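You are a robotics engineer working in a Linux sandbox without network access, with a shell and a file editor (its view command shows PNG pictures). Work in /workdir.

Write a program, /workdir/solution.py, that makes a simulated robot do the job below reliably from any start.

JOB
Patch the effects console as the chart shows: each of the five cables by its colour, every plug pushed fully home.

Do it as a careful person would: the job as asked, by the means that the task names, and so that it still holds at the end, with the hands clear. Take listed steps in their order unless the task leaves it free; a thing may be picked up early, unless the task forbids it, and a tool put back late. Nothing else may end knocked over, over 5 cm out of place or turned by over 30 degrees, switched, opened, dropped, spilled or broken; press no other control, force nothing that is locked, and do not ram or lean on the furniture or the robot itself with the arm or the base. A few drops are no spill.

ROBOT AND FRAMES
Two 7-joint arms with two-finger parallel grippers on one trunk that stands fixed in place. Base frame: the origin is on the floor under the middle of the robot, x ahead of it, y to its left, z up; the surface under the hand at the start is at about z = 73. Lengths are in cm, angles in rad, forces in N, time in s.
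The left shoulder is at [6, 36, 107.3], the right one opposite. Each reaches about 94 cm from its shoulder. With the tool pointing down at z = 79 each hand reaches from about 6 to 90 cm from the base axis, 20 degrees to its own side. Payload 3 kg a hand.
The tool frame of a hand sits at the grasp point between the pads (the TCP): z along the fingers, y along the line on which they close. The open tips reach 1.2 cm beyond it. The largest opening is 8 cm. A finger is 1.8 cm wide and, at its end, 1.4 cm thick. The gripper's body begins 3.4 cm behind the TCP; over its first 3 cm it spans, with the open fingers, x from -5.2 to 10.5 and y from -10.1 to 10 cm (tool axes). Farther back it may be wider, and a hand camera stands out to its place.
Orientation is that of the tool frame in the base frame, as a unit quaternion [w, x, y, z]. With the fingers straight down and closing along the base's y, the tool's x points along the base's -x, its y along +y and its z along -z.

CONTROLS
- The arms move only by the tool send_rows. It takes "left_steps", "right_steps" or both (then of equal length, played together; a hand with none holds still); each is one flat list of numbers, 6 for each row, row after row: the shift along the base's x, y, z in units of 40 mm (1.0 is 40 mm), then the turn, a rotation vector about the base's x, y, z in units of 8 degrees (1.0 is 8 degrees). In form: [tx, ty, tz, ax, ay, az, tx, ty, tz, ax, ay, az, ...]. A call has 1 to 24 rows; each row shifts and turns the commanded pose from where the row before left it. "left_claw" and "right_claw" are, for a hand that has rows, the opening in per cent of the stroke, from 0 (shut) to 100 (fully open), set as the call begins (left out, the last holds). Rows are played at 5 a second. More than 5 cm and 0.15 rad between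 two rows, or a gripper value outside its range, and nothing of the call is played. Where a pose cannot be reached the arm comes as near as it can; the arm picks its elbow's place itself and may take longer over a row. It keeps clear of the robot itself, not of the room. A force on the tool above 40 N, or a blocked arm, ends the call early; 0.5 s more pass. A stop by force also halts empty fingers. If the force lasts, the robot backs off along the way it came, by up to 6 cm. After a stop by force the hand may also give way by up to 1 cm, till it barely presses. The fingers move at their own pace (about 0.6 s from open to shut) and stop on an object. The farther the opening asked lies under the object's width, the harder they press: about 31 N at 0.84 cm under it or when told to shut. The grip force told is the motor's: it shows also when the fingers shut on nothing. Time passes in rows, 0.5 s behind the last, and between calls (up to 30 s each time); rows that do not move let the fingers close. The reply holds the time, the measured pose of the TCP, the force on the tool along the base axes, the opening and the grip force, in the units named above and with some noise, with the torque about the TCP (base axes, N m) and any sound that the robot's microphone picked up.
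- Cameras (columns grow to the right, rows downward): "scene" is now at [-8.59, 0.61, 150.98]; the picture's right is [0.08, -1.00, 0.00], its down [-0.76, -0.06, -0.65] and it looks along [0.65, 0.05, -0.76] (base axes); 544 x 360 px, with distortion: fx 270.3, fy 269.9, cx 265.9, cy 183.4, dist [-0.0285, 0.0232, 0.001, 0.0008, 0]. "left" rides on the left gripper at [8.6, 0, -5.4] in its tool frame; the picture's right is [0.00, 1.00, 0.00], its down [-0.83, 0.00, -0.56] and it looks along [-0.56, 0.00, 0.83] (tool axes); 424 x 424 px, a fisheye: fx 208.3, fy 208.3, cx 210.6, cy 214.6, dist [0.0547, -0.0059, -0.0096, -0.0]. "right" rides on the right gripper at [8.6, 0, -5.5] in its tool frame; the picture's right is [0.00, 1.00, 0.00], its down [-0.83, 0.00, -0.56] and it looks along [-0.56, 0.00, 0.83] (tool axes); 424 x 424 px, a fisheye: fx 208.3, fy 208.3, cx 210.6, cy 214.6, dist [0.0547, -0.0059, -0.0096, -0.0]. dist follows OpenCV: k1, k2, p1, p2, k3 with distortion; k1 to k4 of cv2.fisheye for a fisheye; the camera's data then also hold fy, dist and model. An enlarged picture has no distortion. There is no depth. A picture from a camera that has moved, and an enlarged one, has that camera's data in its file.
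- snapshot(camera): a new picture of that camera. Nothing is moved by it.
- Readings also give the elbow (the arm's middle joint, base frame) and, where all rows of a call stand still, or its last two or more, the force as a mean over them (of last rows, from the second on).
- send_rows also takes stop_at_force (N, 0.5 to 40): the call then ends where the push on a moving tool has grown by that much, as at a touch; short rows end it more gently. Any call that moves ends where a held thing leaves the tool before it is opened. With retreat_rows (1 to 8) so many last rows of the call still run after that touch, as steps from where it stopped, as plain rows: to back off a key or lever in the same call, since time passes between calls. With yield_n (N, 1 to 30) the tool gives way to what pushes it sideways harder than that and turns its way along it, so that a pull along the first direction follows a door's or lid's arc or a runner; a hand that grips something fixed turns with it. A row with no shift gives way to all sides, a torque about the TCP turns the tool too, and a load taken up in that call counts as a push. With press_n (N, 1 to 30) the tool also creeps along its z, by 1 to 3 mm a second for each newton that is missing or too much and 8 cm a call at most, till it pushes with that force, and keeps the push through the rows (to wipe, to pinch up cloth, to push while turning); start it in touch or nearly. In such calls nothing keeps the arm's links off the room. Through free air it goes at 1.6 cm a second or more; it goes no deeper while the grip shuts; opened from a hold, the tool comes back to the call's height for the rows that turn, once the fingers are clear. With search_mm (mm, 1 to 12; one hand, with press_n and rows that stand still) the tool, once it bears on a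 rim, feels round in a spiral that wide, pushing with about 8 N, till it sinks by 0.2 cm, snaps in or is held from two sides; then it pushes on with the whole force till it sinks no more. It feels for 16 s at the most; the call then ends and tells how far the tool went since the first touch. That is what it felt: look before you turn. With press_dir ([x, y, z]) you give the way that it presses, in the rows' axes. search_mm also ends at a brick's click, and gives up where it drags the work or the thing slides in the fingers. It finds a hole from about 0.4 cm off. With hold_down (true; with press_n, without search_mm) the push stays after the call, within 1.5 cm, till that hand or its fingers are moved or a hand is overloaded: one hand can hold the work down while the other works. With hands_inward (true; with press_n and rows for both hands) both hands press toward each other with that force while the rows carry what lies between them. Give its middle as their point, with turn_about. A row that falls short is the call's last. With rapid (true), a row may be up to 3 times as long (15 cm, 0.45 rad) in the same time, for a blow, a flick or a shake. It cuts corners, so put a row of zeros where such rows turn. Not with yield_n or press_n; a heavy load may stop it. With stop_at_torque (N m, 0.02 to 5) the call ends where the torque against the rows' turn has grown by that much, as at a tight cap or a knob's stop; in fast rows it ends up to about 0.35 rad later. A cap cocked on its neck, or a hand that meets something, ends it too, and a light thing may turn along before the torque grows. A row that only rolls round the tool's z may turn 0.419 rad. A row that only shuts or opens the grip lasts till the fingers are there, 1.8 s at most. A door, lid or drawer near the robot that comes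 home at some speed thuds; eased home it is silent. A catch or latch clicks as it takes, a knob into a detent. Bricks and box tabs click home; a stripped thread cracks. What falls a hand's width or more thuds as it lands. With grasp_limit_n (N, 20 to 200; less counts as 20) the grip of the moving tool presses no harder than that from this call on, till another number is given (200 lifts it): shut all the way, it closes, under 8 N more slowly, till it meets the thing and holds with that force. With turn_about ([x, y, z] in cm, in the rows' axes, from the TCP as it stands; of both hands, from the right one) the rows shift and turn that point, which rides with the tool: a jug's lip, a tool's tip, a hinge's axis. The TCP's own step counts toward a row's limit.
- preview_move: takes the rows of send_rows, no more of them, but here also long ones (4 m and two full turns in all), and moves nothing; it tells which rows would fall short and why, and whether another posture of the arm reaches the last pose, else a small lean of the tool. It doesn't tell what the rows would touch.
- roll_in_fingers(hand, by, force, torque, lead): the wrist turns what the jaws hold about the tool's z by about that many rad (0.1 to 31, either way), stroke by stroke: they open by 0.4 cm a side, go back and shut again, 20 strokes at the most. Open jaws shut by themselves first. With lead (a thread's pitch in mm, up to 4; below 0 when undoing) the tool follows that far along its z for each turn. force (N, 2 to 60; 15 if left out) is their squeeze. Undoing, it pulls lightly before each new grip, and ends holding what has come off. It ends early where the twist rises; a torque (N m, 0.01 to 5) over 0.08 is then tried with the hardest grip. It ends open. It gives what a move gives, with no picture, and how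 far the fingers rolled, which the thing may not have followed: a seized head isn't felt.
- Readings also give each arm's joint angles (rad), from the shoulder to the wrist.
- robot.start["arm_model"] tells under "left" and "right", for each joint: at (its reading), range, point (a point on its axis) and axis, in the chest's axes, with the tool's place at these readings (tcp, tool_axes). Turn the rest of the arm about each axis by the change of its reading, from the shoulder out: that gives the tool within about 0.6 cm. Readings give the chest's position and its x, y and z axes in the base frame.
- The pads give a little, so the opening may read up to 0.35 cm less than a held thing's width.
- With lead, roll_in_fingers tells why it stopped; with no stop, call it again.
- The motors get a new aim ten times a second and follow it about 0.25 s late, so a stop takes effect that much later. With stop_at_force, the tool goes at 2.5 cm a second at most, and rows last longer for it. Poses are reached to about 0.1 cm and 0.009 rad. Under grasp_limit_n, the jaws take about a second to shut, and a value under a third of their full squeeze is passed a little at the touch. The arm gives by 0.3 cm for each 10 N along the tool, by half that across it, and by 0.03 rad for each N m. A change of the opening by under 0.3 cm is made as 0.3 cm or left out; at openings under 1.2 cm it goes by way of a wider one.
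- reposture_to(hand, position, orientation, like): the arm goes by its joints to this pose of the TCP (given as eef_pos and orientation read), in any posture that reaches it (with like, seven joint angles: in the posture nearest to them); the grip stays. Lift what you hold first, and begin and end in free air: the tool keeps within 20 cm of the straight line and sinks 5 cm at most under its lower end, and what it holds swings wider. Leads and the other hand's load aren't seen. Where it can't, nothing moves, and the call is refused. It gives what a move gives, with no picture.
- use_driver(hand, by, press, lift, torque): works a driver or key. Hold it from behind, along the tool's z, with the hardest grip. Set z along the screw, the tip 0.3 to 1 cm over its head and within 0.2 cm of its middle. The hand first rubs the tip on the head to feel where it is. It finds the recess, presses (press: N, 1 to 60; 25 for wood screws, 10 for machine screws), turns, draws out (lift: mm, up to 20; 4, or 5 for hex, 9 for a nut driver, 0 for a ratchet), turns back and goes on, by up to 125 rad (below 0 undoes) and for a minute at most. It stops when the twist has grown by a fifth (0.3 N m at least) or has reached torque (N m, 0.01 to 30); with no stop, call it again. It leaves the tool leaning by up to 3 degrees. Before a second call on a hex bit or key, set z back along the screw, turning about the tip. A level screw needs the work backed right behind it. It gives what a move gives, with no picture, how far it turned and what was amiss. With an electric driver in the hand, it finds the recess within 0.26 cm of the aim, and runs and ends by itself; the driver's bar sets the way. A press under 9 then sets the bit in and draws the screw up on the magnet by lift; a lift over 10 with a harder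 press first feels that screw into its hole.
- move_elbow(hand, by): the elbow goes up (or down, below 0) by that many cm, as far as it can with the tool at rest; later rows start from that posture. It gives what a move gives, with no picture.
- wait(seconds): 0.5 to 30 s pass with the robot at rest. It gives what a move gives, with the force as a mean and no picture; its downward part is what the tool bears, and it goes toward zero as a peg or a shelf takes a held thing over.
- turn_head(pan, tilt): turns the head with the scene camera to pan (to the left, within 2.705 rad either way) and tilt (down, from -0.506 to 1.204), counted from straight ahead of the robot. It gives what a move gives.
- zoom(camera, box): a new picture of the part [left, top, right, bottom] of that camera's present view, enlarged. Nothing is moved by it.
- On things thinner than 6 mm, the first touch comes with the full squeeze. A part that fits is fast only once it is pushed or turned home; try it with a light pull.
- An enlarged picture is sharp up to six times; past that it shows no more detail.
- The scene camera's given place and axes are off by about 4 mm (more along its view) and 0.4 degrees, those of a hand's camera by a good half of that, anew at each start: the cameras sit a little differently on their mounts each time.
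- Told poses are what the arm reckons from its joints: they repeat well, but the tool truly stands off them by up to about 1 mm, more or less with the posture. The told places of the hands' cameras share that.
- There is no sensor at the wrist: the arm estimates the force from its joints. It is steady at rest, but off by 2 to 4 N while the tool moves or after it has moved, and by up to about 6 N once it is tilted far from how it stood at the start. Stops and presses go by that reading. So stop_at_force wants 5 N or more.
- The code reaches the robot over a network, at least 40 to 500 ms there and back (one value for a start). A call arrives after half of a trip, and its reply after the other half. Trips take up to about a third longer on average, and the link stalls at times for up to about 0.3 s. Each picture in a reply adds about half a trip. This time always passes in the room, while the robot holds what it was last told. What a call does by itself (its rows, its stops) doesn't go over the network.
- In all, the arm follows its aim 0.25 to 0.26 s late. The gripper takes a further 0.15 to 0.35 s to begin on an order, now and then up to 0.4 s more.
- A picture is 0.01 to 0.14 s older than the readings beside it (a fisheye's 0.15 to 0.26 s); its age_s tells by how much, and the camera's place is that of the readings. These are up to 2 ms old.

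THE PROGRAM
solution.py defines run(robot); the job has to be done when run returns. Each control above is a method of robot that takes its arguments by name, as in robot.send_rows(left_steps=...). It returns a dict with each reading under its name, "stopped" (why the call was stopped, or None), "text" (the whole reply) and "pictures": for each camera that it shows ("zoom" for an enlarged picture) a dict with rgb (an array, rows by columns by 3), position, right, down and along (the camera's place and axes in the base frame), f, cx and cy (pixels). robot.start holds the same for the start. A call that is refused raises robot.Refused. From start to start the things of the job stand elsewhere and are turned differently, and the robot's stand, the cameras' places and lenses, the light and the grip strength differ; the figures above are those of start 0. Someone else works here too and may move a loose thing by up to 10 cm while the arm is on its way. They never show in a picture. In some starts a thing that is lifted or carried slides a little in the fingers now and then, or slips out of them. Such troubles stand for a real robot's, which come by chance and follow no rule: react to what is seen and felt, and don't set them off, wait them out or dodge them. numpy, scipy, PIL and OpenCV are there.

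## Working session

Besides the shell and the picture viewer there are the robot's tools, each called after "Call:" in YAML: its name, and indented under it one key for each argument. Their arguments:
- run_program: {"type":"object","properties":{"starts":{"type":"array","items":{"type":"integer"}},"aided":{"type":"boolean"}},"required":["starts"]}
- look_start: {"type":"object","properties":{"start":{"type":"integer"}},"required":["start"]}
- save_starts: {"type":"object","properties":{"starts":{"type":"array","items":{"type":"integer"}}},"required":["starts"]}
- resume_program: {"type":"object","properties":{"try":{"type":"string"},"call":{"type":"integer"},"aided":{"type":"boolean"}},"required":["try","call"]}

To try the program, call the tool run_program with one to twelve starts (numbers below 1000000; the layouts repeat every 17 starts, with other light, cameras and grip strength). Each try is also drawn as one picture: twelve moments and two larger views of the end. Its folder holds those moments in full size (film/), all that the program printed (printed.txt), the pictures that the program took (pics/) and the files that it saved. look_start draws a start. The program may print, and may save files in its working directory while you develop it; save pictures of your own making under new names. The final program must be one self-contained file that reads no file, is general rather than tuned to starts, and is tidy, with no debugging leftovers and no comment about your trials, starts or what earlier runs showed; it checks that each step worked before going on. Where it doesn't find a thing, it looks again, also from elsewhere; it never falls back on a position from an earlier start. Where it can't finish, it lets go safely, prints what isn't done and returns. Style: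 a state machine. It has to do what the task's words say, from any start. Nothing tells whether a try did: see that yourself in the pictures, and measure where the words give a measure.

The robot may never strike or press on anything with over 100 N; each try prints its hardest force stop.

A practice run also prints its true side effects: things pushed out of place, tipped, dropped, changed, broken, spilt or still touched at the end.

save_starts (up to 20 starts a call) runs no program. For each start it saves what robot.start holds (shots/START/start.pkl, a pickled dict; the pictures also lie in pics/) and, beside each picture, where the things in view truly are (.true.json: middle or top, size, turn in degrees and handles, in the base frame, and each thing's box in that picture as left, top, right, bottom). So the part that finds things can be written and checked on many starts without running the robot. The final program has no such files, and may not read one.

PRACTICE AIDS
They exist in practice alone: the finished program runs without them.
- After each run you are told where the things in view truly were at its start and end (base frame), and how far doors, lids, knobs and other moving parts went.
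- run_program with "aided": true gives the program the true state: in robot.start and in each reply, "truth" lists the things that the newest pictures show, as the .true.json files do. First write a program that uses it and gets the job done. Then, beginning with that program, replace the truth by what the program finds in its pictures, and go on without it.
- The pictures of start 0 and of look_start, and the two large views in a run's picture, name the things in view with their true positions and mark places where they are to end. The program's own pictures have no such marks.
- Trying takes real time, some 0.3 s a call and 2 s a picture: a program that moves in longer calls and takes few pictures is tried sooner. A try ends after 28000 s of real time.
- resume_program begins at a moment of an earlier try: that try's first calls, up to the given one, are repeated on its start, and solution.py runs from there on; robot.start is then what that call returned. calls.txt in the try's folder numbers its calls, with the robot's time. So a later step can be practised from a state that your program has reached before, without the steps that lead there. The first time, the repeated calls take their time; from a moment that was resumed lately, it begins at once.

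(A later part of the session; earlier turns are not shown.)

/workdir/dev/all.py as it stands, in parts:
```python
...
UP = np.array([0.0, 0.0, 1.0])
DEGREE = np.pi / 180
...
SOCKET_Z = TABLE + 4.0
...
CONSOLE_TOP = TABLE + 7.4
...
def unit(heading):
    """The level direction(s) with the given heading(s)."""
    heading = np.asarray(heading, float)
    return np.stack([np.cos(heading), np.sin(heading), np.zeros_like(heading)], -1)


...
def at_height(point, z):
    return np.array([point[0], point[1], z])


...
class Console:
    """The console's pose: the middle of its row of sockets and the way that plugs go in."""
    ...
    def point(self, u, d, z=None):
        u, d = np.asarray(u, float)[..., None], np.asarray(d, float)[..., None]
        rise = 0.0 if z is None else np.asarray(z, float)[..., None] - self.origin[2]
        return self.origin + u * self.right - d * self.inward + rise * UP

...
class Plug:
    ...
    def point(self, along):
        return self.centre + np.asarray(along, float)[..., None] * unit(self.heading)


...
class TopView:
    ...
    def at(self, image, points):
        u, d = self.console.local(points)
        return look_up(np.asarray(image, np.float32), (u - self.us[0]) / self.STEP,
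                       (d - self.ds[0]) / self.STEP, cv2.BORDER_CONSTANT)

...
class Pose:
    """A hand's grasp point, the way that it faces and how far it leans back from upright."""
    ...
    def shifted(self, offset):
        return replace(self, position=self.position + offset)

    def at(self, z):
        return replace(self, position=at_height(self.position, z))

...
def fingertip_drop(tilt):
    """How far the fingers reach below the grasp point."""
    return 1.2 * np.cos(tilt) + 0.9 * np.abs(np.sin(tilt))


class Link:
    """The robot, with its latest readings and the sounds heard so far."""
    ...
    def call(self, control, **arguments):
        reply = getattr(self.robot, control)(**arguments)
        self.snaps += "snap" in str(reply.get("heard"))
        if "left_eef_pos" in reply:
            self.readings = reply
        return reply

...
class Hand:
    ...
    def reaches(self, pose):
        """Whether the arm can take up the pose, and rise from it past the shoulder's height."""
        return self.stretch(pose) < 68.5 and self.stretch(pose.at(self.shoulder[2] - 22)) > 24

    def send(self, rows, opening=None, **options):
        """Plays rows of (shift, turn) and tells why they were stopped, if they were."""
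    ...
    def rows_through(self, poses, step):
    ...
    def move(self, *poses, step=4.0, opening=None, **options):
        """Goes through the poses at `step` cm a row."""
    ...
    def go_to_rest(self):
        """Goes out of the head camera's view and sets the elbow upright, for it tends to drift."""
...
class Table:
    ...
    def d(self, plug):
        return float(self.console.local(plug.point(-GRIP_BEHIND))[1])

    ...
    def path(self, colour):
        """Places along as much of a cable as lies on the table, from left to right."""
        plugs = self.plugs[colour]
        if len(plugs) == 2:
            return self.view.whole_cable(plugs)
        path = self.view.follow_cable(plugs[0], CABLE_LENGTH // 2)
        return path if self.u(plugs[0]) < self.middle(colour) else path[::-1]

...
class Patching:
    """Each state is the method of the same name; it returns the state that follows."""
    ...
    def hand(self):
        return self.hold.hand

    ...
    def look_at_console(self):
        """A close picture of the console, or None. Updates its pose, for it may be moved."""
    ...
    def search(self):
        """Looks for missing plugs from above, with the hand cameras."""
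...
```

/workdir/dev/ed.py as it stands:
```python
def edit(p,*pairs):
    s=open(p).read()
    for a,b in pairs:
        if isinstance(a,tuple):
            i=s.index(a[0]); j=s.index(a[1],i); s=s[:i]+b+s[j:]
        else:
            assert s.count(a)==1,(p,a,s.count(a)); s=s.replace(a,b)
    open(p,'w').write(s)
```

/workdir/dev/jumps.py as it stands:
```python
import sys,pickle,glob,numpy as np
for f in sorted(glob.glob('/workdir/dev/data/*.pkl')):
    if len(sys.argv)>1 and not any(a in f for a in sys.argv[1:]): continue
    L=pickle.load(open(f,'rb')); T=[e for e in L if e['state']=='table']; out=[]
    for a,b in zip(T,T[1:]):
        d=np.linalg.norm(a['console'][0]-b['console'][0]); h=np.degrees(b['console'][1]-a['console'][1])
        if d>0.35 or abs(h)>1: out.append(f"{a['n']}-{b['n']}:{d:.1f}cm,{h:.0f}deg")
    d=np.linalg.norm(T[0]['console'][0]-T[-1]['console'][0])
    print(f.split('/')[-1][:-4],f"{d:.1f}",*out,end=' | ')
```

```bash
cd /workdir; sed -n 60,84p runs/039_start107/notes.txt | cut -c1-900; echo; sed -n 72,96p runs/039_start115/notes.txt | cut -c1-900; echo; sed -n 48,72p runs/039_start5/notes.txt | cut -c1-900
```

```text
238-246 t458 enter -> PUSH  [-2.73,0.07,0.08|-1,-0,0] [-2.47,0.06,0.02|-1,0,1] [-2.23,0.06,0.10|-1,0,0] [-2.01,0.01,0.00|0,2,-1] [-1.78,0.03,-0.01|0,1,-1]
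      heard 259 snap
247-261 t478 push -> RELEASE helper [12.04, -2.34] [-2.4, -2.9, 26.1] [-1.60,-0.01,0.01|4,0,-0] [-1.33,-0.02,-0.01|4,-1,0] [-1.17,-0.01,0.00|6,0,1] [-0.94,0.00,0.02|6,0,2] [-0.87,0.01,-0.01|7,0,0] [-0.85,0.01,-0.01|9,0,1] [-0.76,0.04,-0.02|13,-1,2] [-0.74,0.04,-0.01|15,0,1] [-0.71,0.03,0.02|18,-0,2] [-0.40,0.03,0.02|10,-1,-3]* [-0.27,0.02,0.02|14,-1,0] [-0.14,0.02,-0.01|14,-1,0] [-0.01,0.02,-0.03|13,-1,1] [-0.01,0.01,-0.03|0,2,-5] [-0.01,0.01,-0.03|2,2,-3]
262-266 t495 release -> SURVEY 
267-271 t500 survey -> CHOOSE con [76.07, 4.16] -2.4 seats 0:-0.02 3:0.07 6:0.07 9:-0.05 | o(29,-1,-6,0.77) o(35,0,-8,0.74) g(22,12,0,0.81) g(31,12,-9,0.79) w(-35,-3,-9,0.81) w(-30,-2,-8,0.84)
272-271 t500 choose -> HOVER green u22 -> 5 left at [22.25, 11.77] head 0 tilt 10 open 2.9 behind 1.3
272-273 t507 hover -> GRASP green u22 -> 5 left at [22.13, 12.0] head -0 tilt 10 open 2.9 behind 1.3
274-277 t517 grasp -> CHECK_GRIP width 1.26
278-278 t517 check_grip -> CARRY 
279-281 t529 carry -> BRACE target [-0.06, 0.24, 0.03, 0.41] (np.int64(10), 10)
      stop 290 stopped in row 3 (right hand): the force on the tool passed its limit at 69 N (the readings are from after the [-0.1, 0.1, 0.4] [2.9, 0.7, -0.8]
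282-303 t563 brace -> ENTER helper [19.98, -3.81] [1.1, 0.1, 0.1] <81.99|2,-1> <81.86|2,0> <81.67|4,1> <81.67|3,4> <83.84|2,10> <83.87|2,-1> <83.66|1,0> <83.54|1,0> <83.33|2,-1> <83.18|4,-0> <82.96|4,-1> <82.83|2,-1> <82.63|2,-1> <82.43|1,-0> <82.29|2,0> <82.04|2,0> <81.86|2,0> <81.79|1,0>
      held 305 green [0.11, -0.01, -0.06] pitch 3.0 yaw 0.0 | hex [-0.1, -0.49, 0.1]
304-312 t576 enter -> PUSH  [-2.82,0.01,0.09|-1,-0,-0] [-2.57,0.01,0.12|-1,-1,-0] [-2.29,0.01,0.08|-0,0,-0] [-2.03,0.01,0.06|-0,0,-0] [-1.79,-0.00,0.04|-0,0,-0]
313-329 t596 push -> RELEASE helper [19.99, -3.81] [1.1, 0.3, -0.1] [-1.52,-0.02,0.03|0,0,-1] [-1.26,-0.02,-0.05|0,1,0] [-1.05,0.06,-0.04|-0,0,-1] [-0.78,0.05,-0.02|-1,-0,-0] [-0.65,0.06,-0.03|-1,0,-1] [-0.49,0.06,-0.03|-1,-0,-1] [-0.38,0.06,-0.14|-1,-1,0] [-0.22,0.04,-0.12|-0,-1,-0] [-0.08,0.05,-0.14|-1,-0,-1] [0.09,0.04,-0.15|-1,0,-1] [0.19,0.02,-0.14|-0,0,-1] [0.34,0.02,-0.19|-0,0,0] [0.46,0.03,-0.19|-0,0,-0] [0.64,-0.01,-0.18|-0,1,1] [0.72,0.10,-0.18|-0,1,0] [0.90,0.10,-0.19|-0,1,1]
330-334 t614 release -> SURVEY 
      noseat 336 5 [2.26, 0.43] 0.91
335-338 t618 survey -> CHOOSE con [80.17, 3.21] 7.3 seats 0:0.01 3:0.10 6:0.10 9:-0.02 | o(27,8,-20,0.74) o(33,10,-16,0.75) g(-3,6,4,0.80) g(17,22,-73,0.85) w(-36,-5,-18,0.82) w(-30,-3,-17,0.81)
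339-338 t618 choose -> HOVER green u-3 -> 5 left at [-3.38, 5.83] head 4 tilt 10 open 2.9 behind 1.3
339-340 t624 hover -> GRASP green u-3 -> 5 left at [-3.38, 6.32] head 5 tilt 10 open 2.9 behind 1.3
341-344 t633 grasp -> CHECK_GRIP width 1.26
345-345 t633 check_grip -> CARRY 
346-348 t637 carry -> BRACE target [-0.11, 0.26, 0.03, 0.46] (np.int64(10), 10)
349-364 t663 brace -> ENTER helper [20.05, -2.37] [0.6, -2.6, 26.9] <81.96|1,-1> <81.75|2,-1> <81.65|2,-1> <81.65|1,2> <81.65|0,5> <81.65|-2,11> <81.65|-2,14> <81.65|-2,19> <81.65|-4,24> <81.65|-1,25> <81.65|-2,26> <81.65|1,27>
      held 366 green [-0.39, 0.06, 0.06] pitch 0.0 yaw 0.5 | hex [-0.06, 0.11, 0.66]

255-263 t575 enter -> PUSH  [-2.74,-0.10,0.09|0,-0,-0] [-2.48,0.05,0.09|1,-0,-1] [-2.24,-0.02,0.11|0,-0,-1] [-1.98,-0.01,0.03|0,-0,-1] [-1.74,-0.02,0.00|1,-0,1]
      heard 276 snap
264-277 t596 push -> RELEASE helper [0.03, -2.38] [-0.6, -4.7, 29.1] [-1.54,-0.02,0.00|4,-1,2] [-1.29,-0.03,0.01|4,-0,0] [-1.06,0.00,0.02|4,0,-1] [-0.94,-0.04,0.04|7,0,1] [-0.89,-0.04,0.04|10,1,1] [-0.88,-0.04,0.02|14,0,2] [-0.87,-0.04,0.02|16,0,2] [-0.56,-0.04,0.03|11,-0,-1]* [-0.48,-0.02,0.07|12,0,-0] [-0.40,-0.04,0.03|12,-0,0] [-0.20,-0.02,0.04|12,-0,-0] [-0.07,-0.04,0.03|12,-1,-0] [0.06,-0.01,0.04|12,-1,-1] [0.06,-0.02,0.02|2,1,-3]
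278-282 t614 release -> SURVEY 
283-287 t620 survey -> CHOOSE con [71.52, 4.02] -2.3 seats 0:-0.02 6:0.07 9:-0.05 | r(-9,12,-40,0.86) o(35,12,-2,0.83) o(42,12,-8,0.84) g(22,12,-1,0.82) g(29,12,-8,0.83) w(-37,11,7,0.86) w(-30,12,1,0.85)
288-287 t620 choose -> HOVER red u-9 -> 3 left at [-9.45, 12.32] head -40 tilt 10 open 2.9 behind 1.3
288-289 t626 hover -> GRASP red u-9 -> 3 left at [-9.68, 12.28] head -41 tilt 10 open 2.9 behind 1.3
290-293 t636 grasp -> CHECK_GRIP width 1.26
294-294 t636 check_grip -> CARRY 
295-297 t641 carry -> BRACE target [0.04, 0.17, 0.4, -0.18] (np.int64(8), 8)
      stop 311 stopped in row 2 (right hand): the force on the tool passed its limit at 60 N (the readings are from after the [0.5, -1.2, -1.6] [0.9, 1.4, -0.4]
298-324 t686 brace -> ENTER helper [12.06, -3.16] [0.3, 0.4, 2.1] <81.98|-0,3> <81.83|-0,2> <81.62|-1,2> <81.61|-1,5> <81.61|-2,7> <81.61|-5,14> <81.61|-4,18> <81.61|-6,25> <81.61|-5,28> <82.33|1,-0> <82.52|-0,1> <82.38|-0,1> <82.17|1,1> <81.93|1,2> <81.80|0,2> <81.67|-0,1> <81.49|-0,1> <81.29|-0,1> <81.08|-0,1> <80.93|0,1> <80.75|0,1> <80.56|0,2> <80.39|0,2>
      held 326 red [-0.34, -0.09, 0.42] pitch 0.4 yaw 0.0 | hex [0.07, -0.47, 0.07]
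325-333 t700 enter -> PUSH  [-2.77,0.00,0.04|0,-1,-0] [-2.50,-0.01,0.06|1,-1,-1] [-2.24,-0.01,0.06|0,-1,-1] [-2.00,0.01,0.06|0,-2,-1] [-1.75,-0.03,0.05|1,-1,-1]
      held 358 red [-0.29, -0.06, 0.41] pitch 4.1 yaw 0.0
334-358 t738 push -> RELEASE helper [12.07, -3.15] [-0.5, 0.9, 0.7] [-1.49,-0.10,0.01|0,-1,-1] [-1.19,-0.14,-0.07|0,-1,-1] [-1.00,-0.13,-0.06|1,-1,-1] [-0.90,-0.15,-0.19|1,-1,-1] [-0.70,-0.16,-0.20|0,-1,-0] [-0.62,-0.18,-0.21|0,-1,-0] [-0.43,-0.30,-0.18|1,-0,-0] [-0.36,-0.29,-0.20|1,-0,0] [-0.17,-0.29,-0.21|0,-0,-0] [0.02,-0.30,-0.19|-0,0,0] [0.11,-0.29,-0.21|0,0,0] [0.26,-0.29,-0.25|0,0,0] [0.37,-0.28,-0.22|1,-0,0] [0.53,-0.27,-0.23|1,0,-0] [0.53,-0.26,-0.24|4,-0,1] [0.53,-0.26,-0.22|10,-1,1] [0.53,-0.22,-0.23|12,-0,1] [0.55,-0.22,-0.22|18,-1,3] [0.58,-0.25,-0.23|19,-1,-1]* [0.59,-0.21,-0.38|19,-2,-1]* [0.70,-0.20,-0.39|18,1,-1]* [0.72,-0.20,-0.52|20,0,-2]* [0.75,-0.27,-0.23|6,0,-1] [0.74,-0.38,-0.21|1,0,-1]
359-363 t757 release -> SURVEY 
      noseat 366 3 [0.63, 0.42] 0.62
364-368 t762 survey -> CHOOSE con [75.57, 4.4] 3.2 seats 0:0.01 6:0.10 9:0.01 | r(-11,5,-19,0.80) o(34,19,-8,0.84) o(41,20,-14,0.85) g(21,18,-8,0.84) g(28,19,-14,0.86) w(-38,12,2,0.86) w(-31,13,-5,0.85)
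369-368 t762 choose -> HOVER red u-11 -> 3 left at [-11.39, 5.82] head -7 tilt 10 open 3.3 behind 2.5
369-370 t768 hover -> GRASP red u-11 -> 3 left at [-11.32, 5.66] head -9 tilt 10 open 3.3 behind 2.1
371-374 t778 grasp -> CHECK_GRIP width 1.26
375-375 t778 check_grip -> CARRY 
376-378 t783 carry -> BRACE target [0.01, 0.2, 0.37, -0.24] (np.int64(8), 8)
379-392 t810 brace -> ENTER helper [11.95, -2.35] [-4.1, -2.2, 27.3] <82.01|-1,-0> <81.83|1,0> <81.64|0,0> <81.62|0,2> <81.62|-1,6> <81.62|-4,13> <81.62|-6,18> <81.62|-6,23> <81.62|-3,26> <81.62|-4,27>

193-201 t380 enter -> PUSH  [-2.66,-0.04,0.00|1,1,1] [-2.41,0.04,0.05|0,0,1] [-2.16,0.01,0.03|1,1,1] [-1.98,-0.02,0.02|3,0,-2] [-1.65,-0.03,0.02|2,0,0]
      heard 220 snap
202-224 t416 push -> RELEASE helper [1.91, -2.32] [-1.7, -7.4, 26.5] [-1.51,-0.01,0.04|6,-2,1] [-1.38,0.01,0.03|9,0,2] [-1.36,0.01,0.04|11,0,1] [-1.24,-0.04,0.05|10,0,2] [-1.24,-0.03,0.05|13,1,1] [-1.23,-0.03,0.05|19,-1,3] [-1.11,-0.02,0.06|16,-2,-1]* [-0.80,-0.03,0.04|10,-1,-1]* [-0.79,-0.03,0.04|15,-1,0] [-0.58,-0.03,0.04|10,1,-2]* [-0.58,-0.03,0.04|15,0,0] [-0.41,-0.05,0.04|17,-1,2]* [-0.33,-0.02,0.06|15,0,-1]* [-0.11,-0.04,0.02|14,-0,-0]* [-0.11,-0.04,0.02|18,0,1] [0.08,-0.04,0.05|13,1,0]* [0.09,-0.04,0.05|17,2,1] [0.25,-0.05,0.04|17,-0,-1]* [0.40,-0.04,0.05|15,0,-0]* [0.40,-0.04,0.05|3,1,-5] [0.40,-0.04,0.05|1,1,-5] [0.40,-0.04,0.05|4,-1,-4] [0.39,-0.03,0.04|-1,0,-2]
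225-229 t433 release -> SURVEY 
230-234 t437 survey -> CHOOSE con [75.48, 4.28] -2.1 seats 0:0.07 6:0.04 9:0.01 | r(-10,10,-30,0.85) o(29,-1,-7,0.79) o(35,0,-6,0.79) g(22,12,0,0.79) g(31,11,-8,0.77) w(-36,-3,-8,0.83) w(-30,-2,-8,0.85)
235-234 t437 choose -> HOVER red u-10 -> 3 left at [-10.13, 9.94] head -30 tilt 10 open 2.9 behind 1.3
235-236 t443 hover -> GRASP red u-10 -> 3 left at [-10.2, 9.84] head -31 tilt 10 open 2.9 behind 1.3
237-240 t453 grasp -> CHECK_GRIP width 1.27
241-241 t453 check_grip -> CARRY 
242-244 t456 carry -> BRACE target [0.1, -0.03, 0.22, -0.1] (np.int64(9), 9)
      stop 256 stopped in row 1 (right hand): the force on the tool passed its limit at 54 N (the readings are from after the [0.5, 0.2, -0.3] [-0.9, -0.8, -0.8]
245-269 t493 brace -> ENTER helper [12.07, -2.44] [0.0, -1.1, 1.6] <81.95|-2,-0> <81.78|-2,-0> <81.60|-1,-1> <81.60|-2,3> <81.60|-3,6> <81.60|-2,10> <81.60|-5,16> <81.91|-1,-1> <81.65|1,-0> <81.51|0,-0> <81.27|0,-0> <81.08|-0,-0> <80.88|-1,0> <80.78|-0,0> <80.59|-0,0> <80.39|-1,1> <80.18|-1,1> <79.98|-1,1> <79.91|-1,1> <79.69|-0,2> <79.50|0,2>
      held 271 red [-0.41, -0.06, 0.28] pitch 0.0 yaw 0.0 | hex [-0.48, -0.15, 0.05]
270-278 t506 enter -> PUSH  [-2.71,0.02,0.07|-0,-0,-0] [-2.52,-0.02,0.08|0,-1,-0] [-2.30,0.01,0.10|-0,-1,0] [-1.99,0.02,0.07|1,-0,0] [-1.73,-0.01,0.08|-0,0,0]
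279-298 t530 push -> RELEASE helper [12.07, -2.44] [0.2, -0.9, 0.6] [-1.46,0.02,0.05|-1,-0,1] [-1.28,-0.00,0.16|-2,-0,1] [-1.01,-0.02,0.13|-0,-0,0] [-0.77,-0.03,0.16|-1,1,0] [-0.61,0.07,0.17|-1,-1,0] [-0.45,0.05,0.23|-1,-1,0] [-0.31,-0.01,0.22|-0,0,0] [-0.16,0.01,0.21|-0,1,0] [-0.06,-0.02,0.30|-1,-1,-1] [0.11,0.01,0.22|-1,0,-0] [0.23,-0.02,0.19|-1,-0,0] [0.40,0.00,0.25|-1,0,0] [0.51,-0.02,0.22|-1,0,-0] [0.62,0.00,0.18|0,-0,-1] [0.78,-0.06,0.14|2,-0,-2] [0.79,-0.04,0.13|5,-2,-0] [0.79,-0.05,0.13|11,-1,1] [0.80,-0.05,0.13|14,-1,2] [0.80,-0.05,0.13|0,1,-3]
299-303 t547 release -> SURVEY 
      noseat 306 3 [0.19, 1.69] 0.69
304-308 t552 survey -> CHOOSE con [79.87, 4.06] 5.8 seats 0:0.10 6:0.10 9:0.10 | r(-11,5,-20,0.81) o(28,8,-13,0.79) o(34,9,-14,0.79) g(20,19,-8,0.81) g(28,20,-18,0.79) w(-35,-3,-16,0.84) w(-30,-2,-15,0.83)
309-308 t552 choose -> HOVER UNTANGLE green u20 -> [16.17, 16.0] right at [19.62, 18.94] head -8 tilt 10 open 2.9 behind 1.3
309-310 t557 hover -> GRASP green u20 -> [16.17, 16.0] right at [19.23, 19.29] head -8 tilt 10 open 2.9 behind 1.3
311-314 t566 grasp -> LAY_DOWN width 1.27
315-316 t573 lay_down -> RELEASE 
317-319 t585 release -> SURVEY 
320-323 t588 survey -> CHOOSE con [79.87, 4.07] 5.8 seats 0:0.10 6:0.07 9:0.07 | r(-11,5,-20,0.81) o(28,8,-13,0.79) o(34,9,-13,0.79) g(15,21,8,0.84) g(28,20,-18,0.80) w(-35,-3,-16,0.85) w(-30,-2,-15,0.84)
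324-323 t588 choose -> HOVER UNTANGLE green u28 -> [22.68, 12.0] right at [28.36, 19.59] head -18 tilt 10 open 2.9 behind 1.3
```

```bash
cd /workdir; ls runs/039_start107; sed -n 280,300p runs/039_start107/calls.txt | cut -c1-500; sed -n 52,64p runs/039_start108/notes.txt | cut -c1-700
```

```text
calls.txt
film
film.png
log.pkl
notes.txt
pics
printed.txt
solution.py
280 529.1 s snapshot
281 529.5 s zoom
282 534.0 s send_rows
283 535.3 s send_rows
284 538.2 s send_rows
285 539.5 s send_rows
286 540.8 s send_rows
287 542.1 s send_rows
288 543.4 s send_rows
289 544.6 s send_rows
290 546.2 s send_rows
291 547.4 s send_rows
292 548.7 s send_rows
293 550.0 s send_rows
294 551.3 s send_rows
295 552.6 s send_rows
296 553.9 s send_rows
297 555.1 s send_rows
298 556.4 s send_rows
299 557.7 s send_rows
300 559.0 s send_rows
194-198 t386 survey -> CHOOSE con [73.41, -5.38] -5.6 seats 0:-0.08 3:-0.08 | o(35,-4,-27,0.72) o(39,-0,-25,0.73) g(22,14,1,0.80) g(29,11,-1,0.79) p(7,14,3,0.81) p(13,13,3,0.80) w(-36,15,6,0.86) w(-30,15,2,0.85)
199-198 t386 choose -> HOVER purple u7 -> 6 right at [6.71, 13.56] head 3 tilt 10 open 2.9 behind 1.3
199-200 t392 hover -> GRASP purple u7 -> 6 right at [6.83, 13.91] head 3 tilt 10 open 2.9 behind 1.3
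201-204 t401 grasp -> CHECK_GRIP width 1.25
205-205 t401 check_grip -> CARRY 
206-208 t406 carry -> BRACE target [0.2, -0.04, 0.05, -0.34] (np.int64(10), 10)
      stop 215 stopped in row 3 (left hand): the force on the tool passed its limit at 40 N (the readings are from after the  [0.6, 0.7, -0.3] [-1.7, -1.2, -0.2]
209-223 t431 brace -> ENTER helper [-19.96, -2.25] [-2.6, 3.1, 26.9] <82.01|-0,-1> <81.81|-0,-1> <81.69|-4,3> <81.70|0,-0> <81.67|-0,3> <81.67|-1,5> <81.67|-4,11> <81.67|-3,16> <81.67|-6,22> <81.67|-4,25> <81.67|-3,27>
      held 225 purple [-0.24, -0.18, 0.0] pitch 0.0 yaw -0.5 | hex [-0.06, 0.08, 0.53]
224-232 t443 enter -> PUSH  [-2.74,0.02,0.03|-1,0,-0] [-2.49,0.04,0.09|-1,1,-1] [-2.23,-0.02,0.06|-1,2,-1] [-2.01,-0.01,0.04|-2,1,-3] [-1.73,0.03,0.02|-1,1,-1]
      heard 248 snap
233-250 t470 push -> RELEASE helper [-19.95, -2.25] [-2.3, 3.2, 26.8] [-1.64,0.03,0.01|3,0,2] [-1.44,0.03,0.02|4,1,-0] [-1.23,0.04,0.03|6,2,2] [-1.11,0.04,0.03|8,1,0] [-1.09,0.04,0.03|12,1,1] [-0.94,0.03,0.04|12,2,1] [-0.89,0.02,0.05|14,2,1] [-0.89,0.02,0.05|18,1,1] [-0.77,0.02,0.02|14,-2,-3]* [-0.77,0.01,0.02|21,-0,1] [-0.45,0.04,0.00|15,1,-1]* [-0.44,0.04,0.00|18,2,-0] [-0.22,0.04,0.00|14,-2,-1]* [-0.22,0.04,0.00|18,0,0] [-0.12,0.02,-0.01|16,-0,0]* [0.03,0.01,-0.02|17,2,-1]* [0.04,0.02,-0.02|3,-3,-5] [0.04,0.02,-0.02|3,-0,-3]
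251-255 t487 release -> SURVEY 
```

```bash
cd /workdir; cat > dev/braces.py <<'E'
import re,glob,sys,collections
C=collections.defaultdict(lambda:[0,0,[]])
for f in sorted(glob.glob('/workdir/runs/*/notes.txt')):
    run=f.split('/')[-2]
    if int(run[:3])<int(sys.argv[1]): continue
    L=open(f).read().split('\n')
    for i,l in enumerate(L):
        m=re.search(r'brace -> (\w+) helper \[([-\d.]+), ([-\d.]+)\]',l)
        if m:
            u=round(float(m[2])); stops=[]; k=i-1
            while L[k].startswith('      '):
                s=re.search(r'stop (\d+).*\((\w+) hand\).*limit at (\d+) N',L[k])
                if s: stops.append(f"{run}:{s[1]}:{s[2][0]}{s[3]}")
                k-=1
            C[u][0]+=1; C[u][1]+=bool(stops); C[u][2]+=stops
for u in sorted(C): print(u,*C[u])
E
python dev/braces.py 28; ls runs/039_start5/pics | sed -n 1,200p | tr '\n' ' ' | cut -c1-1500
```

```text
-59 1 0 []
-24 8 0 []
-23 13 0 []
-20 23 3 ['036_start106:165:l40', '036_start113:168:l40', '039_start108:215:l40']
-16 24 0 []
-12 34 0 []
-8 26 0 []
-4 23 0 []
0 21 1 ['035_start10:239:r40']
2 3 0 []
4 21 0 []
12 28 2 ['039_start115:311:r60', '039_start5:256:r54']
14 7 0 []
16 24 0 []
20 7 1 ['039_start107:290:r69']
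24 2 0 []
000_left.json 000_left.png 000_right.json 000_right.png 000_scene.json 000_scene.png 006_scene.json 006_scene.png 007_zoom.json 007_zoom.png 008_zoom.json 008_zoom.png 011_left.json 011_left.png 015_right.json 015_right.png 017_zoom.json 017_zoom.png 018_zoom.json 018_zoom.png 020_zoom.json 020_zoom.png 023_right.json 023_right.png 039_zoom.json 039_zoom.png 040_zoom.json 040_zoom.png 041_zoom.json 041_zoom.png 044_right.json 044_right.png 060_zoom.json 060_zoom.png 061_zoom.json 061_zoom.png 062_zoom.json 062_zoom.png 065_right.json 065_right.png 071_zoom.json 071_zoom.png 074_right.json 074_right.png 075_zoom.json 075_zoom.png 094_zoom.json 094_zoom.png 126_zoom.json 126_zoom.png 127_zoom.json 127_zoom.png 128_zoom.json 128_zoom.png 131_right.json 131_right.png 136_zoom.json 136_zoom.png 139_right.json 139_right.png 140_zoom.json 140_zoom.png 156_zoom.json 156_zoom.png 197_zoom.json 197_zoom.png 198_zoom.json 198_zoom.png 199_zoom.json 199_zoom.png 201_left.json 201_left.png 207_zoom.json 207_zoom.png 209_left.json 209_left.png 210_zoom.json 210_zoom.png 228_zoom.json 228_zoom.png 269_zoom.json 269_zoom.png 270_zoom.json 270_zoom.png 271_zoom.json 271_zoom.png 274_left.json 274_left.png 279_zoom.json 279_zoom.png 281_left.json 281_left.png 282_zoom.json 282_zoom.png 311_zoom.json 311_zoom.png 339_zoom.json 339_zoom.png 348_zoom.json 348_zoom.png 349_zoom.json 349_zoom.png 350_zoom.json 350_zoom.png 352_right.json 352_right.png 364_zoom.json 364_zoom.png 365_zoom.json 365_zo
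```

View /workdir/runs/039_start5/film.png

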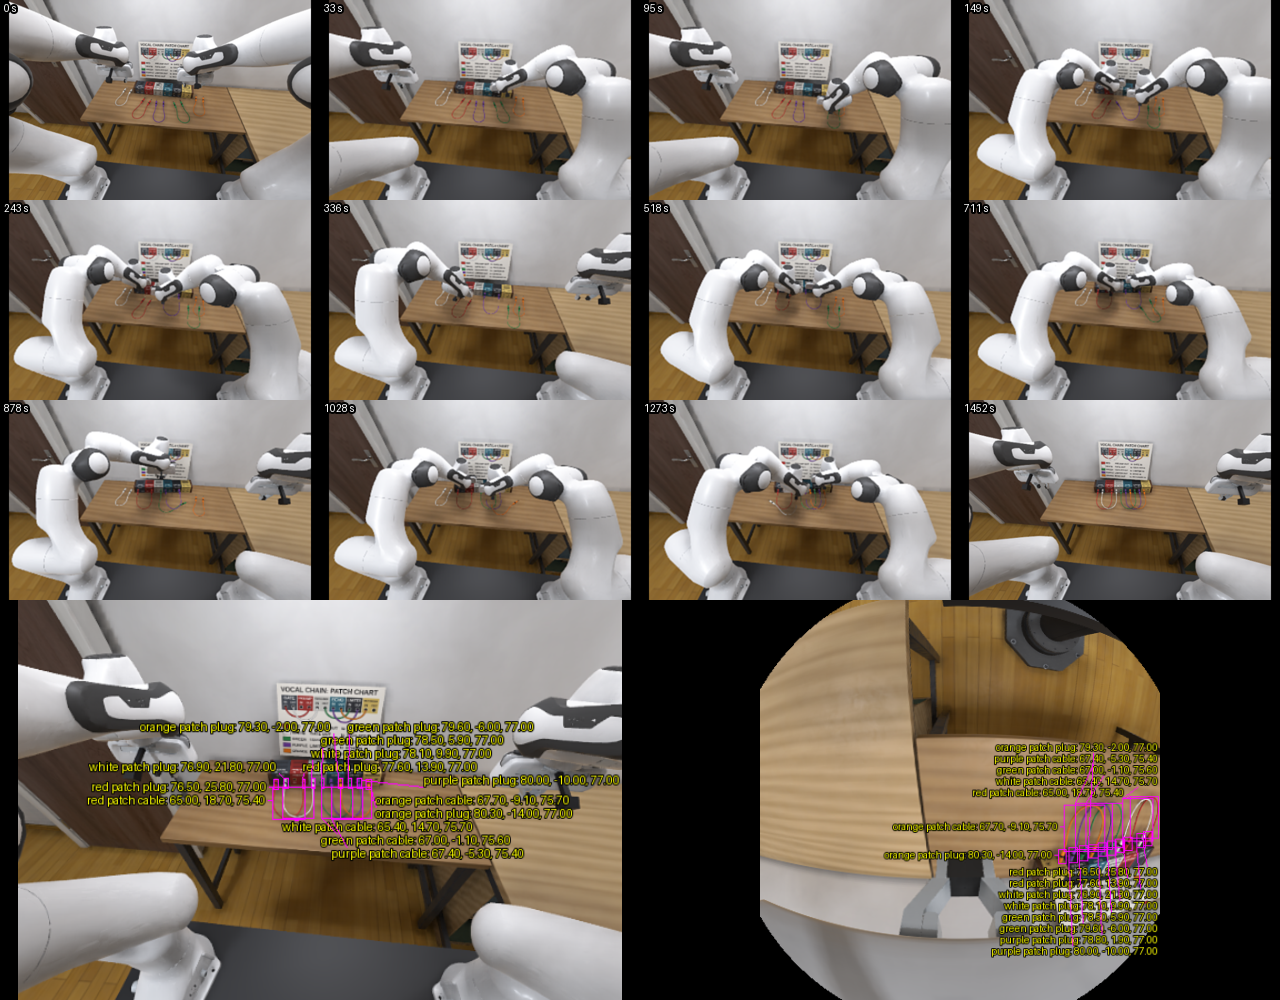

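```bash
cd /workdir; python - <<'E'
from PIL import Image
a=Image.open('runs/039_start5/pics/015_right.png').resize((848,848),Image.LANCZOS)
b=Image.open('runs/039_start5/pics/007_zoom.png'); print(b.size)
m=Image.new('RGB',(848+max(b.size[0],0),848)); m.paste(a,(0,0)); m.paste(b,(848,0)); m.save('/tmp/m.png')
E
cat runs/039_start5/calls.txt | sed -n 243,260p; cat dev/pack.py; cat dev/runlog.py
```

```text
(544, 358)
243 456.3 s snapshot
244 456.6 s zoom
245 461.5 s send_rows
246 462.8 s send_rows
247 465.7 s send_rows
248 466.9 s send_rows
249 468.2 s send_rows
250 469.5 s send_rows
251 470.7 s send_rows
252 472.0 s send_rows
253 473.3 s send_rows
254 474.6 s send_rows
255 475.8 s send_rows
256 476.7 s send_rows
257 477.9 s send_rows
258 479.2 s send_rows
259 480.5 s send_rows
260 481.7 s send_rows
"""pack.py RUN...: keeps a run's log with its pictures (as JPEG) in dev/data."""
import sys,pickle,cv2; sys.path.insert(0,'/workdir/dev')
import runlog
for run in sys.argv[1:]:
    run=run.split('/')[-1]; L=runlog.load(run)
    for e in L:
        if 'file' in e: e['jpg']=cv2.imencode('.jpg',e['pic'].pop('rgb')[...,::-1],[cv2.IMWRITE_JPEG_QUALITY,97,cv2.IMWRITE_JPEG_SAMPLING_FACTOR,cv2.IMWRITE_JPEG_SAMPLING_FACTOR_444])[1].tobytes()
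    pickle.dump(L,open(f'/workdir/dev/data/{run}.pkl','wb'))
import pickle,glob,cv2,numpy as np,sys
def load(run,rgb=True):
    import os
    if not glob.glob(f'/workdir/runs/{run}/pics/*.png') and os.path.exists(f'/workdir/dev/data/{run}.pkl'):
        L=pickle.load(open(f'/workdir/dev/data/{run}.pkl','rb'))
        for e in L:
            if 'jpg' in e: e['pic']['rgb']=cv2.imdecode(np.frombuffer(e['jpg'],np.uint8),1)[...,::-1].copy()
        return L
    L=pickle.load(open(f'/workdir/runs/{run}/log.pkl','rb'))
    P=[e for e in L if 'pic' in e]
    F=[f for f in sorted(glob.glob(f'/workdir/runs/{run}/pics/*.png'),key=lambda f:int(f.split('/')[-1].split('_')[0])) if not f.split('/')[-1].startswith('000_')]
    assert len(F)>=len(P) or True
    for e,f in zip(P,F):
        e['file']=f
        if rgb: e['pic']['rgb']=cv2.imread(f)[...,::-1].copy()
    return L
def pics(run,rgb=True): return {e['n']:e for e in load(run,rgb) if 'file' in e}
if __name__=='__main__':
    # runlog.py run cols cell n n n ...  -> /tmp/m.png
    P=pics(sys.argv[1]); cols=int(sys.argv[2]); cell=int(sys.argv[3]); ims=[]
    for n in sys.argv[4:]:
        n=min(P,key=lambda k:abs(k-int(n))); i=P[n]['pic']['rgb'][...,::-1].copy(); s=cell/max(i.shape[:2])
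        i=cv2.resize(i,None,fx=s,fy=s,interpolation=cv2.INTER_AREA if s<1 else cv2.INTER_CUBIC)
        cv2.putText(i,f"{n} {P[n]['state']}",(3,14),0,0.5,(0,255,255),1); ims.append(i)
    rows=[ims[k:k+cols] for k in range(0,len(ims),cols)]; out=[]
    for r in rows:
        H=max(i.shape[0] for i in r); o=np.zeros((H,cols*cell,3),np.uint8)
        for k,i in enumerate(r): o[:i.shape[0],k*cell:k*cell+i.shape[1]]=i[:,:cell]
        out.append(o)
    cv2.imwrite('/tmp/m.png',np.vstack(out))
```

View /tmp/m.png

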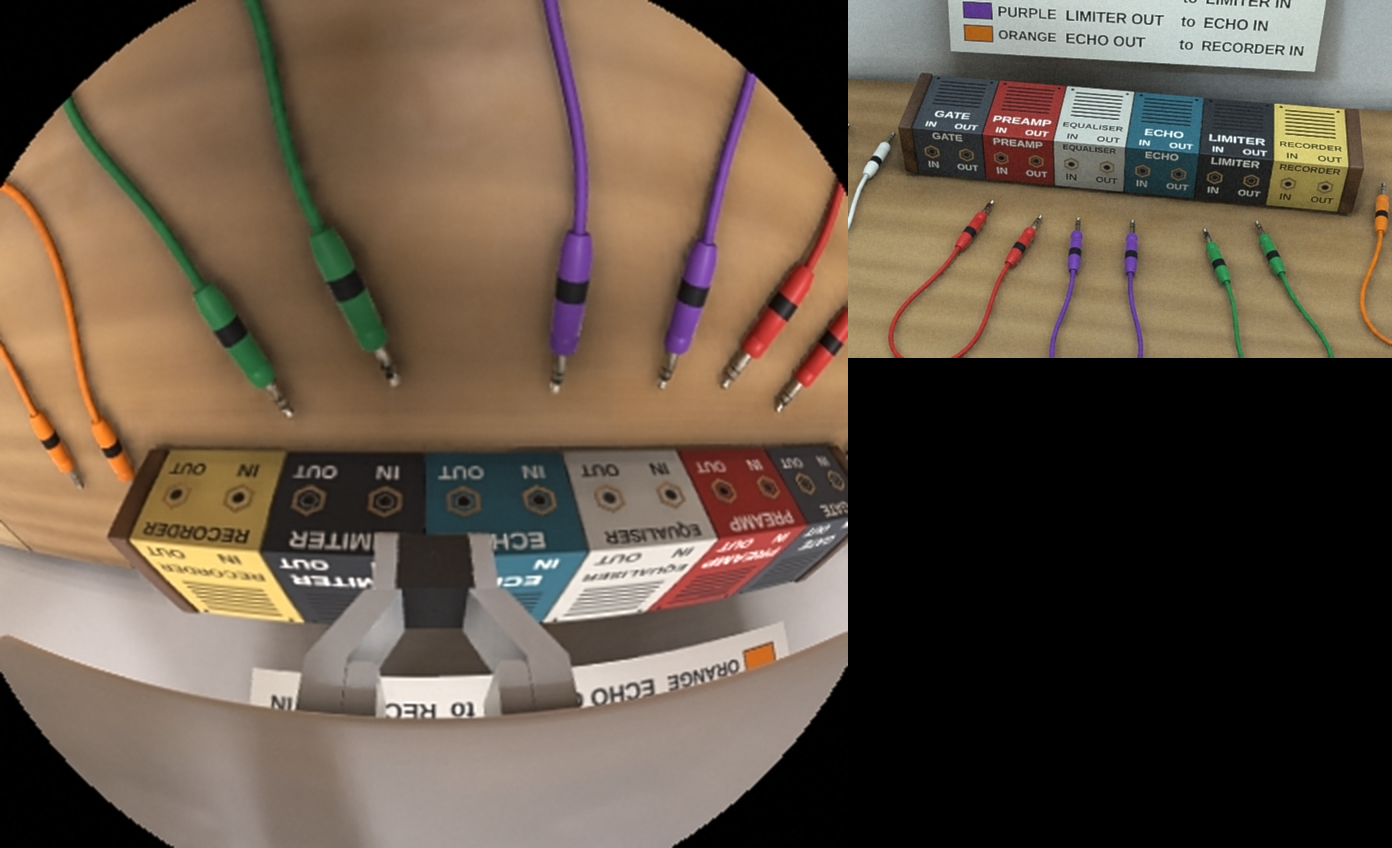

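```bash
cd /workdir; nproc; grep -n "brace ->" runs/036_start115/notes.txt | cut -c1-200; python dev/jumps.py 036_start115; echo; for r in 036_start106 036_start113 035_start10; do grep -A1 "      stop .*limit" runs/$r/notes.txt | cut -c1-420; done; cat dev/exp13.py | head -50
```

```text
2
34:91-103 t250 brace -> ENTER helper [-7.98, -2.31] [-4.2, 3.3, 28.7] <81.95|1,1> <81.80|1,0> <81.64|1,2> <81.64|0,5> <81.63|-2,10> <81.63|-4,17> <81.64|-4,21> <81.64|-3,25> <81.64|-4,29>
46:146-158 t356 brace -> ENTER helper [-19.94, -2.29] [-5.9, -0.4, 27.8] <81.95|-0,-0> <81.79|-0,-0> <81.64|-0,-0> <81.64|-1,3> <81.64|-4,8> <81.64|-3,14> <81.64|-6,20> <81.64|-5,24> <81.64|-6,28>
70:237-250 t554 brace -> ENTER helper [-0.03, -2.3] [-2.9, -5.0, 30.3] <81.92|-0,3> <81.79|-0,3> <81.65|-0,4> <81.62|-1,7> <81.62|-3,11> <81.62|-3,17> <81.62|-5,22> <81.62|-4,26> <81.62|-5,29> <81.62|
82:295-307 t662 brace -> ENTER helper [11.98, -2.33] [-6.1, -4.5, 29.2] <81.93|-2,2> <81.76|-1,1> <81.62|-2,2> <81.62|-2,5> <81.61|-5,12> <81.62|-4,16> <81.62|-7,23> <81.62|-5,26> <81.62|-6,29>
93:360-373 t788 brace -> PRESS_HOME helper [11.94, -2.39] [-4.1, -0.8, 29.0] <82.00|-1,2> <81.83|-0,2> <81.62|-1,3> <81.62|-2,5> <81.61|-4,10> <81.60|-3,15> <81.60|-5,20> <81.61|-5,25> <81.61|-6,28> <
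127:466-477 t1017 brace -> ENTER helper [-23.49, -2.22] [-3.5, 1.7, 27.7] <81.93|1,-0> <81.82|1,2> <81.82|-0,6> <81.82|-3,11> <81.82|-2,18> <81.82|-4,23> <81.82|-3,26> <81.82|-4,28>
139:525-537 t1135 brace -> ENTER helper [-12.01, -2.34] [-1.3, 3.6, 27.4] <82.02|2,0> <81.79|2,-0> <81.65|1,1> <81.65|0,4> <81.65|-2,9> <81.65|-2,15> <81.65|-4,20> <81.65|-3,25> <81.65|-1,27>
151:581-594 t1249 brace -> ENTER helper [15.95, -2.31] [-0.3, -2.2, 29.1] <81.95|0,2> <81.74|-0,1> <81.61|-0,3> <81.61|-2,7> <81.61|-1,11> <81.61|-4,17> <81.61|-6,22> <81.61|-5,26> <81.61|-3,28> <81.6
163:641-653 t1365 brace -> ENTER helper [3.91, -2.32] [-4.5, -3.4, 29.5] <82.00|0,2> <81.82|0,4> <81.60|1,4> <81.60|-0,7> <81.60|-2,12> <81.60|-2,17> <81.60|-4,22> <81.61|-2,25> <81.61|-5,29>
207:756-770 t1624 brace -> ENTER helper [11.95, -2.34] [-4.2, -2.0, 31.3] <81.99|-0,3> <81.79|-0,2> <81.71|-1,1> <81.62|-0,3> <81.62|-2,6> <81.62|-4,12> <81.62|-4,16> <81.62|-3,21> <81.62|-5,26> <81.6
219:821-833 t1751 brace -> ENTER helper [-15.99, -2.37] [-2.0, 2.6, 27.8] <81.91|1,-0> <81.79|2,0> <81.63|2,2> <81.63|1,5> <81.63|-2,12> <81.63|-1,16> <81.63|-3,23> <81.63|-1,26> <81.63|-2,28>
231:876-889 t1860 brace -> ENTER helper [-3.96, -2.25] [-1.1, 3.4, 25.8] <82.00|2,-1> <81.83|2,-2> <81.64|1,-1> <81.64|1,2> <81.64|-1,5> <81.64|-2,10> <81.64|-2,16> <81.64|-4,21> <81.64|-3,25> <81.64|
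036_start115 3.6 284-351:3.6cm,11deg | 
      stop 165 stopped in row 3 (left hand): the force on the tool passed its limit at 40 N (the readings are from after the  [0.2, -0.3, 0.5] [-1.7, -0.5, 0.8]
159-172 t348 brace -> ENTER helper [-19.97, -2.36] [-2.6, 1.9, 27.2] <81.93|-0,0> <81.77|1,-1> <81.64|-5,7> <81.64|-0,-0> <81.64|-1,3> <81.64|-3,8> <81.64|-3,15> <81.64|-6,20> <81.64|-4,24> <81.64|-3,27>
      stop 168 stopped in row 3 (left hand): the force on the tool passed its limit at 40 N (the readings are from after the  [1.5, 1.1, 0.0] [0.5, -1.1, -0.6]
162-175 t325 brace -> ENTER helper [-19.95, -2.22] [-1.5, 4.2, 27.7] <81.97|2,1> <81.80|2,1> <81.62|-5,11> <81.62|1,0> <81.61|0,4> <81.61|-2,9> <81.61|-1,15> <81.61|-4,20> <81.61|-3,25> <81.61|-2,28>
      stop 239 stopped in row 3 (right hand): the force on the tool passed its limit at 40 N (the readings are from after the [2.1, -0.5, -1.1] [-1.7, 0.7, -0.7]
233-248 t520 brace -> ENTER helper [0.01, -2.38] [-2.7, -4.7, 27.1] <81.96|-1,0> <81.76|-1,0> <81.65|-4,5> <81.65|-2,-1> <81.65|-3,2> <81.65|-4,4> <81.64|-4,9> <81.64|-6,14> <81.64|-8,20> <81.64|-7,23> <81.65|-5,26> <81.65|-3,27>

def run(robot):
    link=Link(robot); hand=Hand(link,'left'); helper=Hand(link,'right'); inw=unit(-2.45*DEGREE)
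    def say(t):
        r=link.call('snapshot',camera='scene'); c=[x for x in r['truth'] if 'console' in x['name']] or [x for x in link.call('snapshot',camera='right')['truth'] if 'console' in x['name']]
        print(t,link.readings['time_s'],np.round(hand.pose.position,2),hand.force,np.round(helper.pose.position,2),helper.force,[(x['centre'],x['yaw']) for x in c])
    say('start'); hand.nudge(np.zeros(3)); say('still')
    for k in range(3): hand.nudge(0.25*inw); say('step')
```

```bash
cd /workdir; cat > dev/exp14.py <<'E'

def run(robot):
    import time
    link=Link(robot); hand=Hand(link,'right'); rng=np.random.default_rng(SEED)
    def where():
        for cam in ('scene','right'):
            c=[x for x in link.call('snapshot',camera=cam)['truth'] if 'console' in x['name']]
            if c:
                h=(c[0]['yaw']+90)*DEGREE
                return Console(at_height(np.array(c[0]['centre'])-5.2*unit(h),SOCKET_Z),h)
    con=where(); print(con); count=Counter(); first=True
    for block in range(BLOCKS):
        name,yaw,tilt,d,opening=VARIANTS[block%len(VARIANTS)]; u=US[(block//len(VARIANTS))%len(US)]
        tilt*=DEGREE
        def pose(): return Pose(con.point(u+rng.normal()*0.05,d+rng.normal()*0.05,CONSOLE_TOP+fingertip_drop(tilt)),con.heading+(yaw+rng.normal()*0.4)*DEGREE,tilt)
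        p=pose()
        if not hand.reaches(p): print('out of reach',block); break
        if first: hand.move(p.shifted(12*UP-7*con.inward),p.shifted(2*UP-3*con.inward),opening=0); first=False
        try: hand.move(p.shifted(1.0*UP),step=1.5,opening=opening)
        except Hindered as e: print(e); break
        for k in range(8):
            p=pose(); rows=hand.rows_through([p.shifted(0.3*UP)],1.0)[:-1]
            down=[np.r_[-0.15*UP,0,0,0]]*7
            rows=rows+down+[np.zeros(6)]*4+[-r for r in down[:5]]+[np.r_[0.6*UP,0,0,0],np.zeros(6)]
            s=hand.send(rows); count[name]+=1
            if s:
                new=where(); print(name,u,block,k,s[:90],'moved',np.round(new.origin-con.origin,1),round((new.heading-con.heading)/DEGREE,1)); con=new
                hand.move(hand.pose.at(CONSOLE_TOP+3),step=1.0); break
        hand.move(hand.pose.at(CONSOLE_TOP+2.5),step=1.5)
    print(count,where(),link.readings['time_s'])
E
(cat dev/all.py; echo "SEED=1; BLOCKS=24; US=[12,20,16]; VARIANTS=[('A',0,18,-2.3,0)]"; cat dev/exp14.py) > solution.py
```

```text
(no output)
```

Call:
resume_program:
  try: "039_start5"
  call: 234
  aided: true

```text
start 5: the program crashed; ended at 439 s after 2 calls; force stops 0; side effects: none; picture: runs/040_start5/film.png
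truly, at the start (base frame, cm): red patch cable middle [56.2, 21.1, 73.3]; red patch plug middle [68.9, 20.1, 73.7], turned -108.0 degrees; red patch plug middle [67.1, 14.4, 73.7], turned -108.0 degrees; white patch cable middle [67.9, 38.5, 73.3]; white patch plug middle [80.6, 39.3, 73.7], turned -100.0 degrees; white patch plug middle [79.5, 33.4, 73.7], turned -100.0 degrees; green patch cable middle [55.8, -12.6, 73.3]; green patch plug middle [66.7, -6.0, 73.7], turned -73.0 degrees; green patch plug middle [68.5, -11.8, 73.7], turned -73.0 degrees; purple patch cable middle [54.7, 5.5, 73.3]; purple patch plug middle [67.0, 8.9, 73.7], turned -88.0 degrees; purple patch plug middle [67.1, 2.9, 73.7], turned -88.0 degrees; orange patch cable middle [63.3, -25.8, 73.3]; orange patch plug middle [76.0, -24.6, 73.7], turned -99.0 degrees; orange patch plug middle [75.1, -30.6, 73.7], turned -99.0 degrees; effects console middle [80.8, 4.1, 76.7], turned -92.0 degrees
truly, at the end (base frame, cm): red patch cable middle [60.1, 24.9, 74.5]; red patch plug middle [75.2, 26.3, 77.0], turned -92.0 degrees; red patch plug middle [67.2, 14.2, 73.7], turned -123.0 degrees; white patch cable middle [67.9, 38.5, 73.3]; white patch plug middle [80.6, 39.3, 73.7], turned -100.0 degrees; white patch plug middle [79.5, 33.4, 73.7], turned -100.0 degrees; green patch cable middle [52.0, -20.4, 73.5]; green patch plug middle [64.3, -17.2, 73.7], turned -92.0 degrees; green patch plug middle [64.3, -26.0, 73.7], turned -102.0 degrees; purple patch cable middle [61.8, -3.2, 75.5]; purple patch plug middle [74.2, 2.4, 77.0], turned -92.0 degrees; purple patch plug middle [73.7, -9.6, 77.0], turned -92.0 degrees; orange patch cable middle [63.3, -25.7, 73.3]; orange patch plug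 middle [76.0, -24.6, 73.7], turned -99.0 degrees; orange patch plug middle [75.1, -30.6, 73.7], turned -99.0 degrees
None
Traceback (most recent call last):
  File "solution.py", line 1807, in run
    p=pose()
  File "solution.py", line 1806, in pose
    def pose(): return Pose(con.point(u+rng.normal()*0.05,d+rng.normal()*0.05,CONSOLE_TOP+fingertip_drop(tilt)),con.heading+(yaw+rng.normal()*0.4)*DEGREE,tilt)
                            ^^^^^^^^^
AttributeError: 'NoneType' object has no attribute 'point'
```

```bash
cd /workdir; python - <<'E'
import sys; sys.path.insert(0,'dev')
from ed import edit
s=open('dev/exp14.py').read()
a=s.index("    link=Link(robot)"); b=s.index("    con=where()")
s=s[:a]+'''    job=Patching(robot); link=job.link; hand=job.hands[1]; rng=np.random.default_rng(SEED)
    def where():
        hand.move(hand.pose.shifted(2*UP)); hand.go_to_rest(); job.console=None; job.look_at_console(); return job.console
'''+s[b:]
s=s.replace("                hand.move(hand.pose.at(CONSOLE_TOP+3),step=1.0); break\n        hand.move(hand.pose.at(CONSOLE_TOP+2.5),step=1.5)","                first=True; break\n        if not first: hand.move(hand.pose.at(CONSOLE_TOP+2.5),step=1.5)")
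open('dev/exp14.py','w').write(s)
E
(cat dev/all.py; echo "SEED=1; BLOCKS=24; US=[12,20,16]; VARIANTS=[('A',0,18,-2.3,0)]"; cat dev/exp14.py) > solution.py
```

```text
(no output)
```

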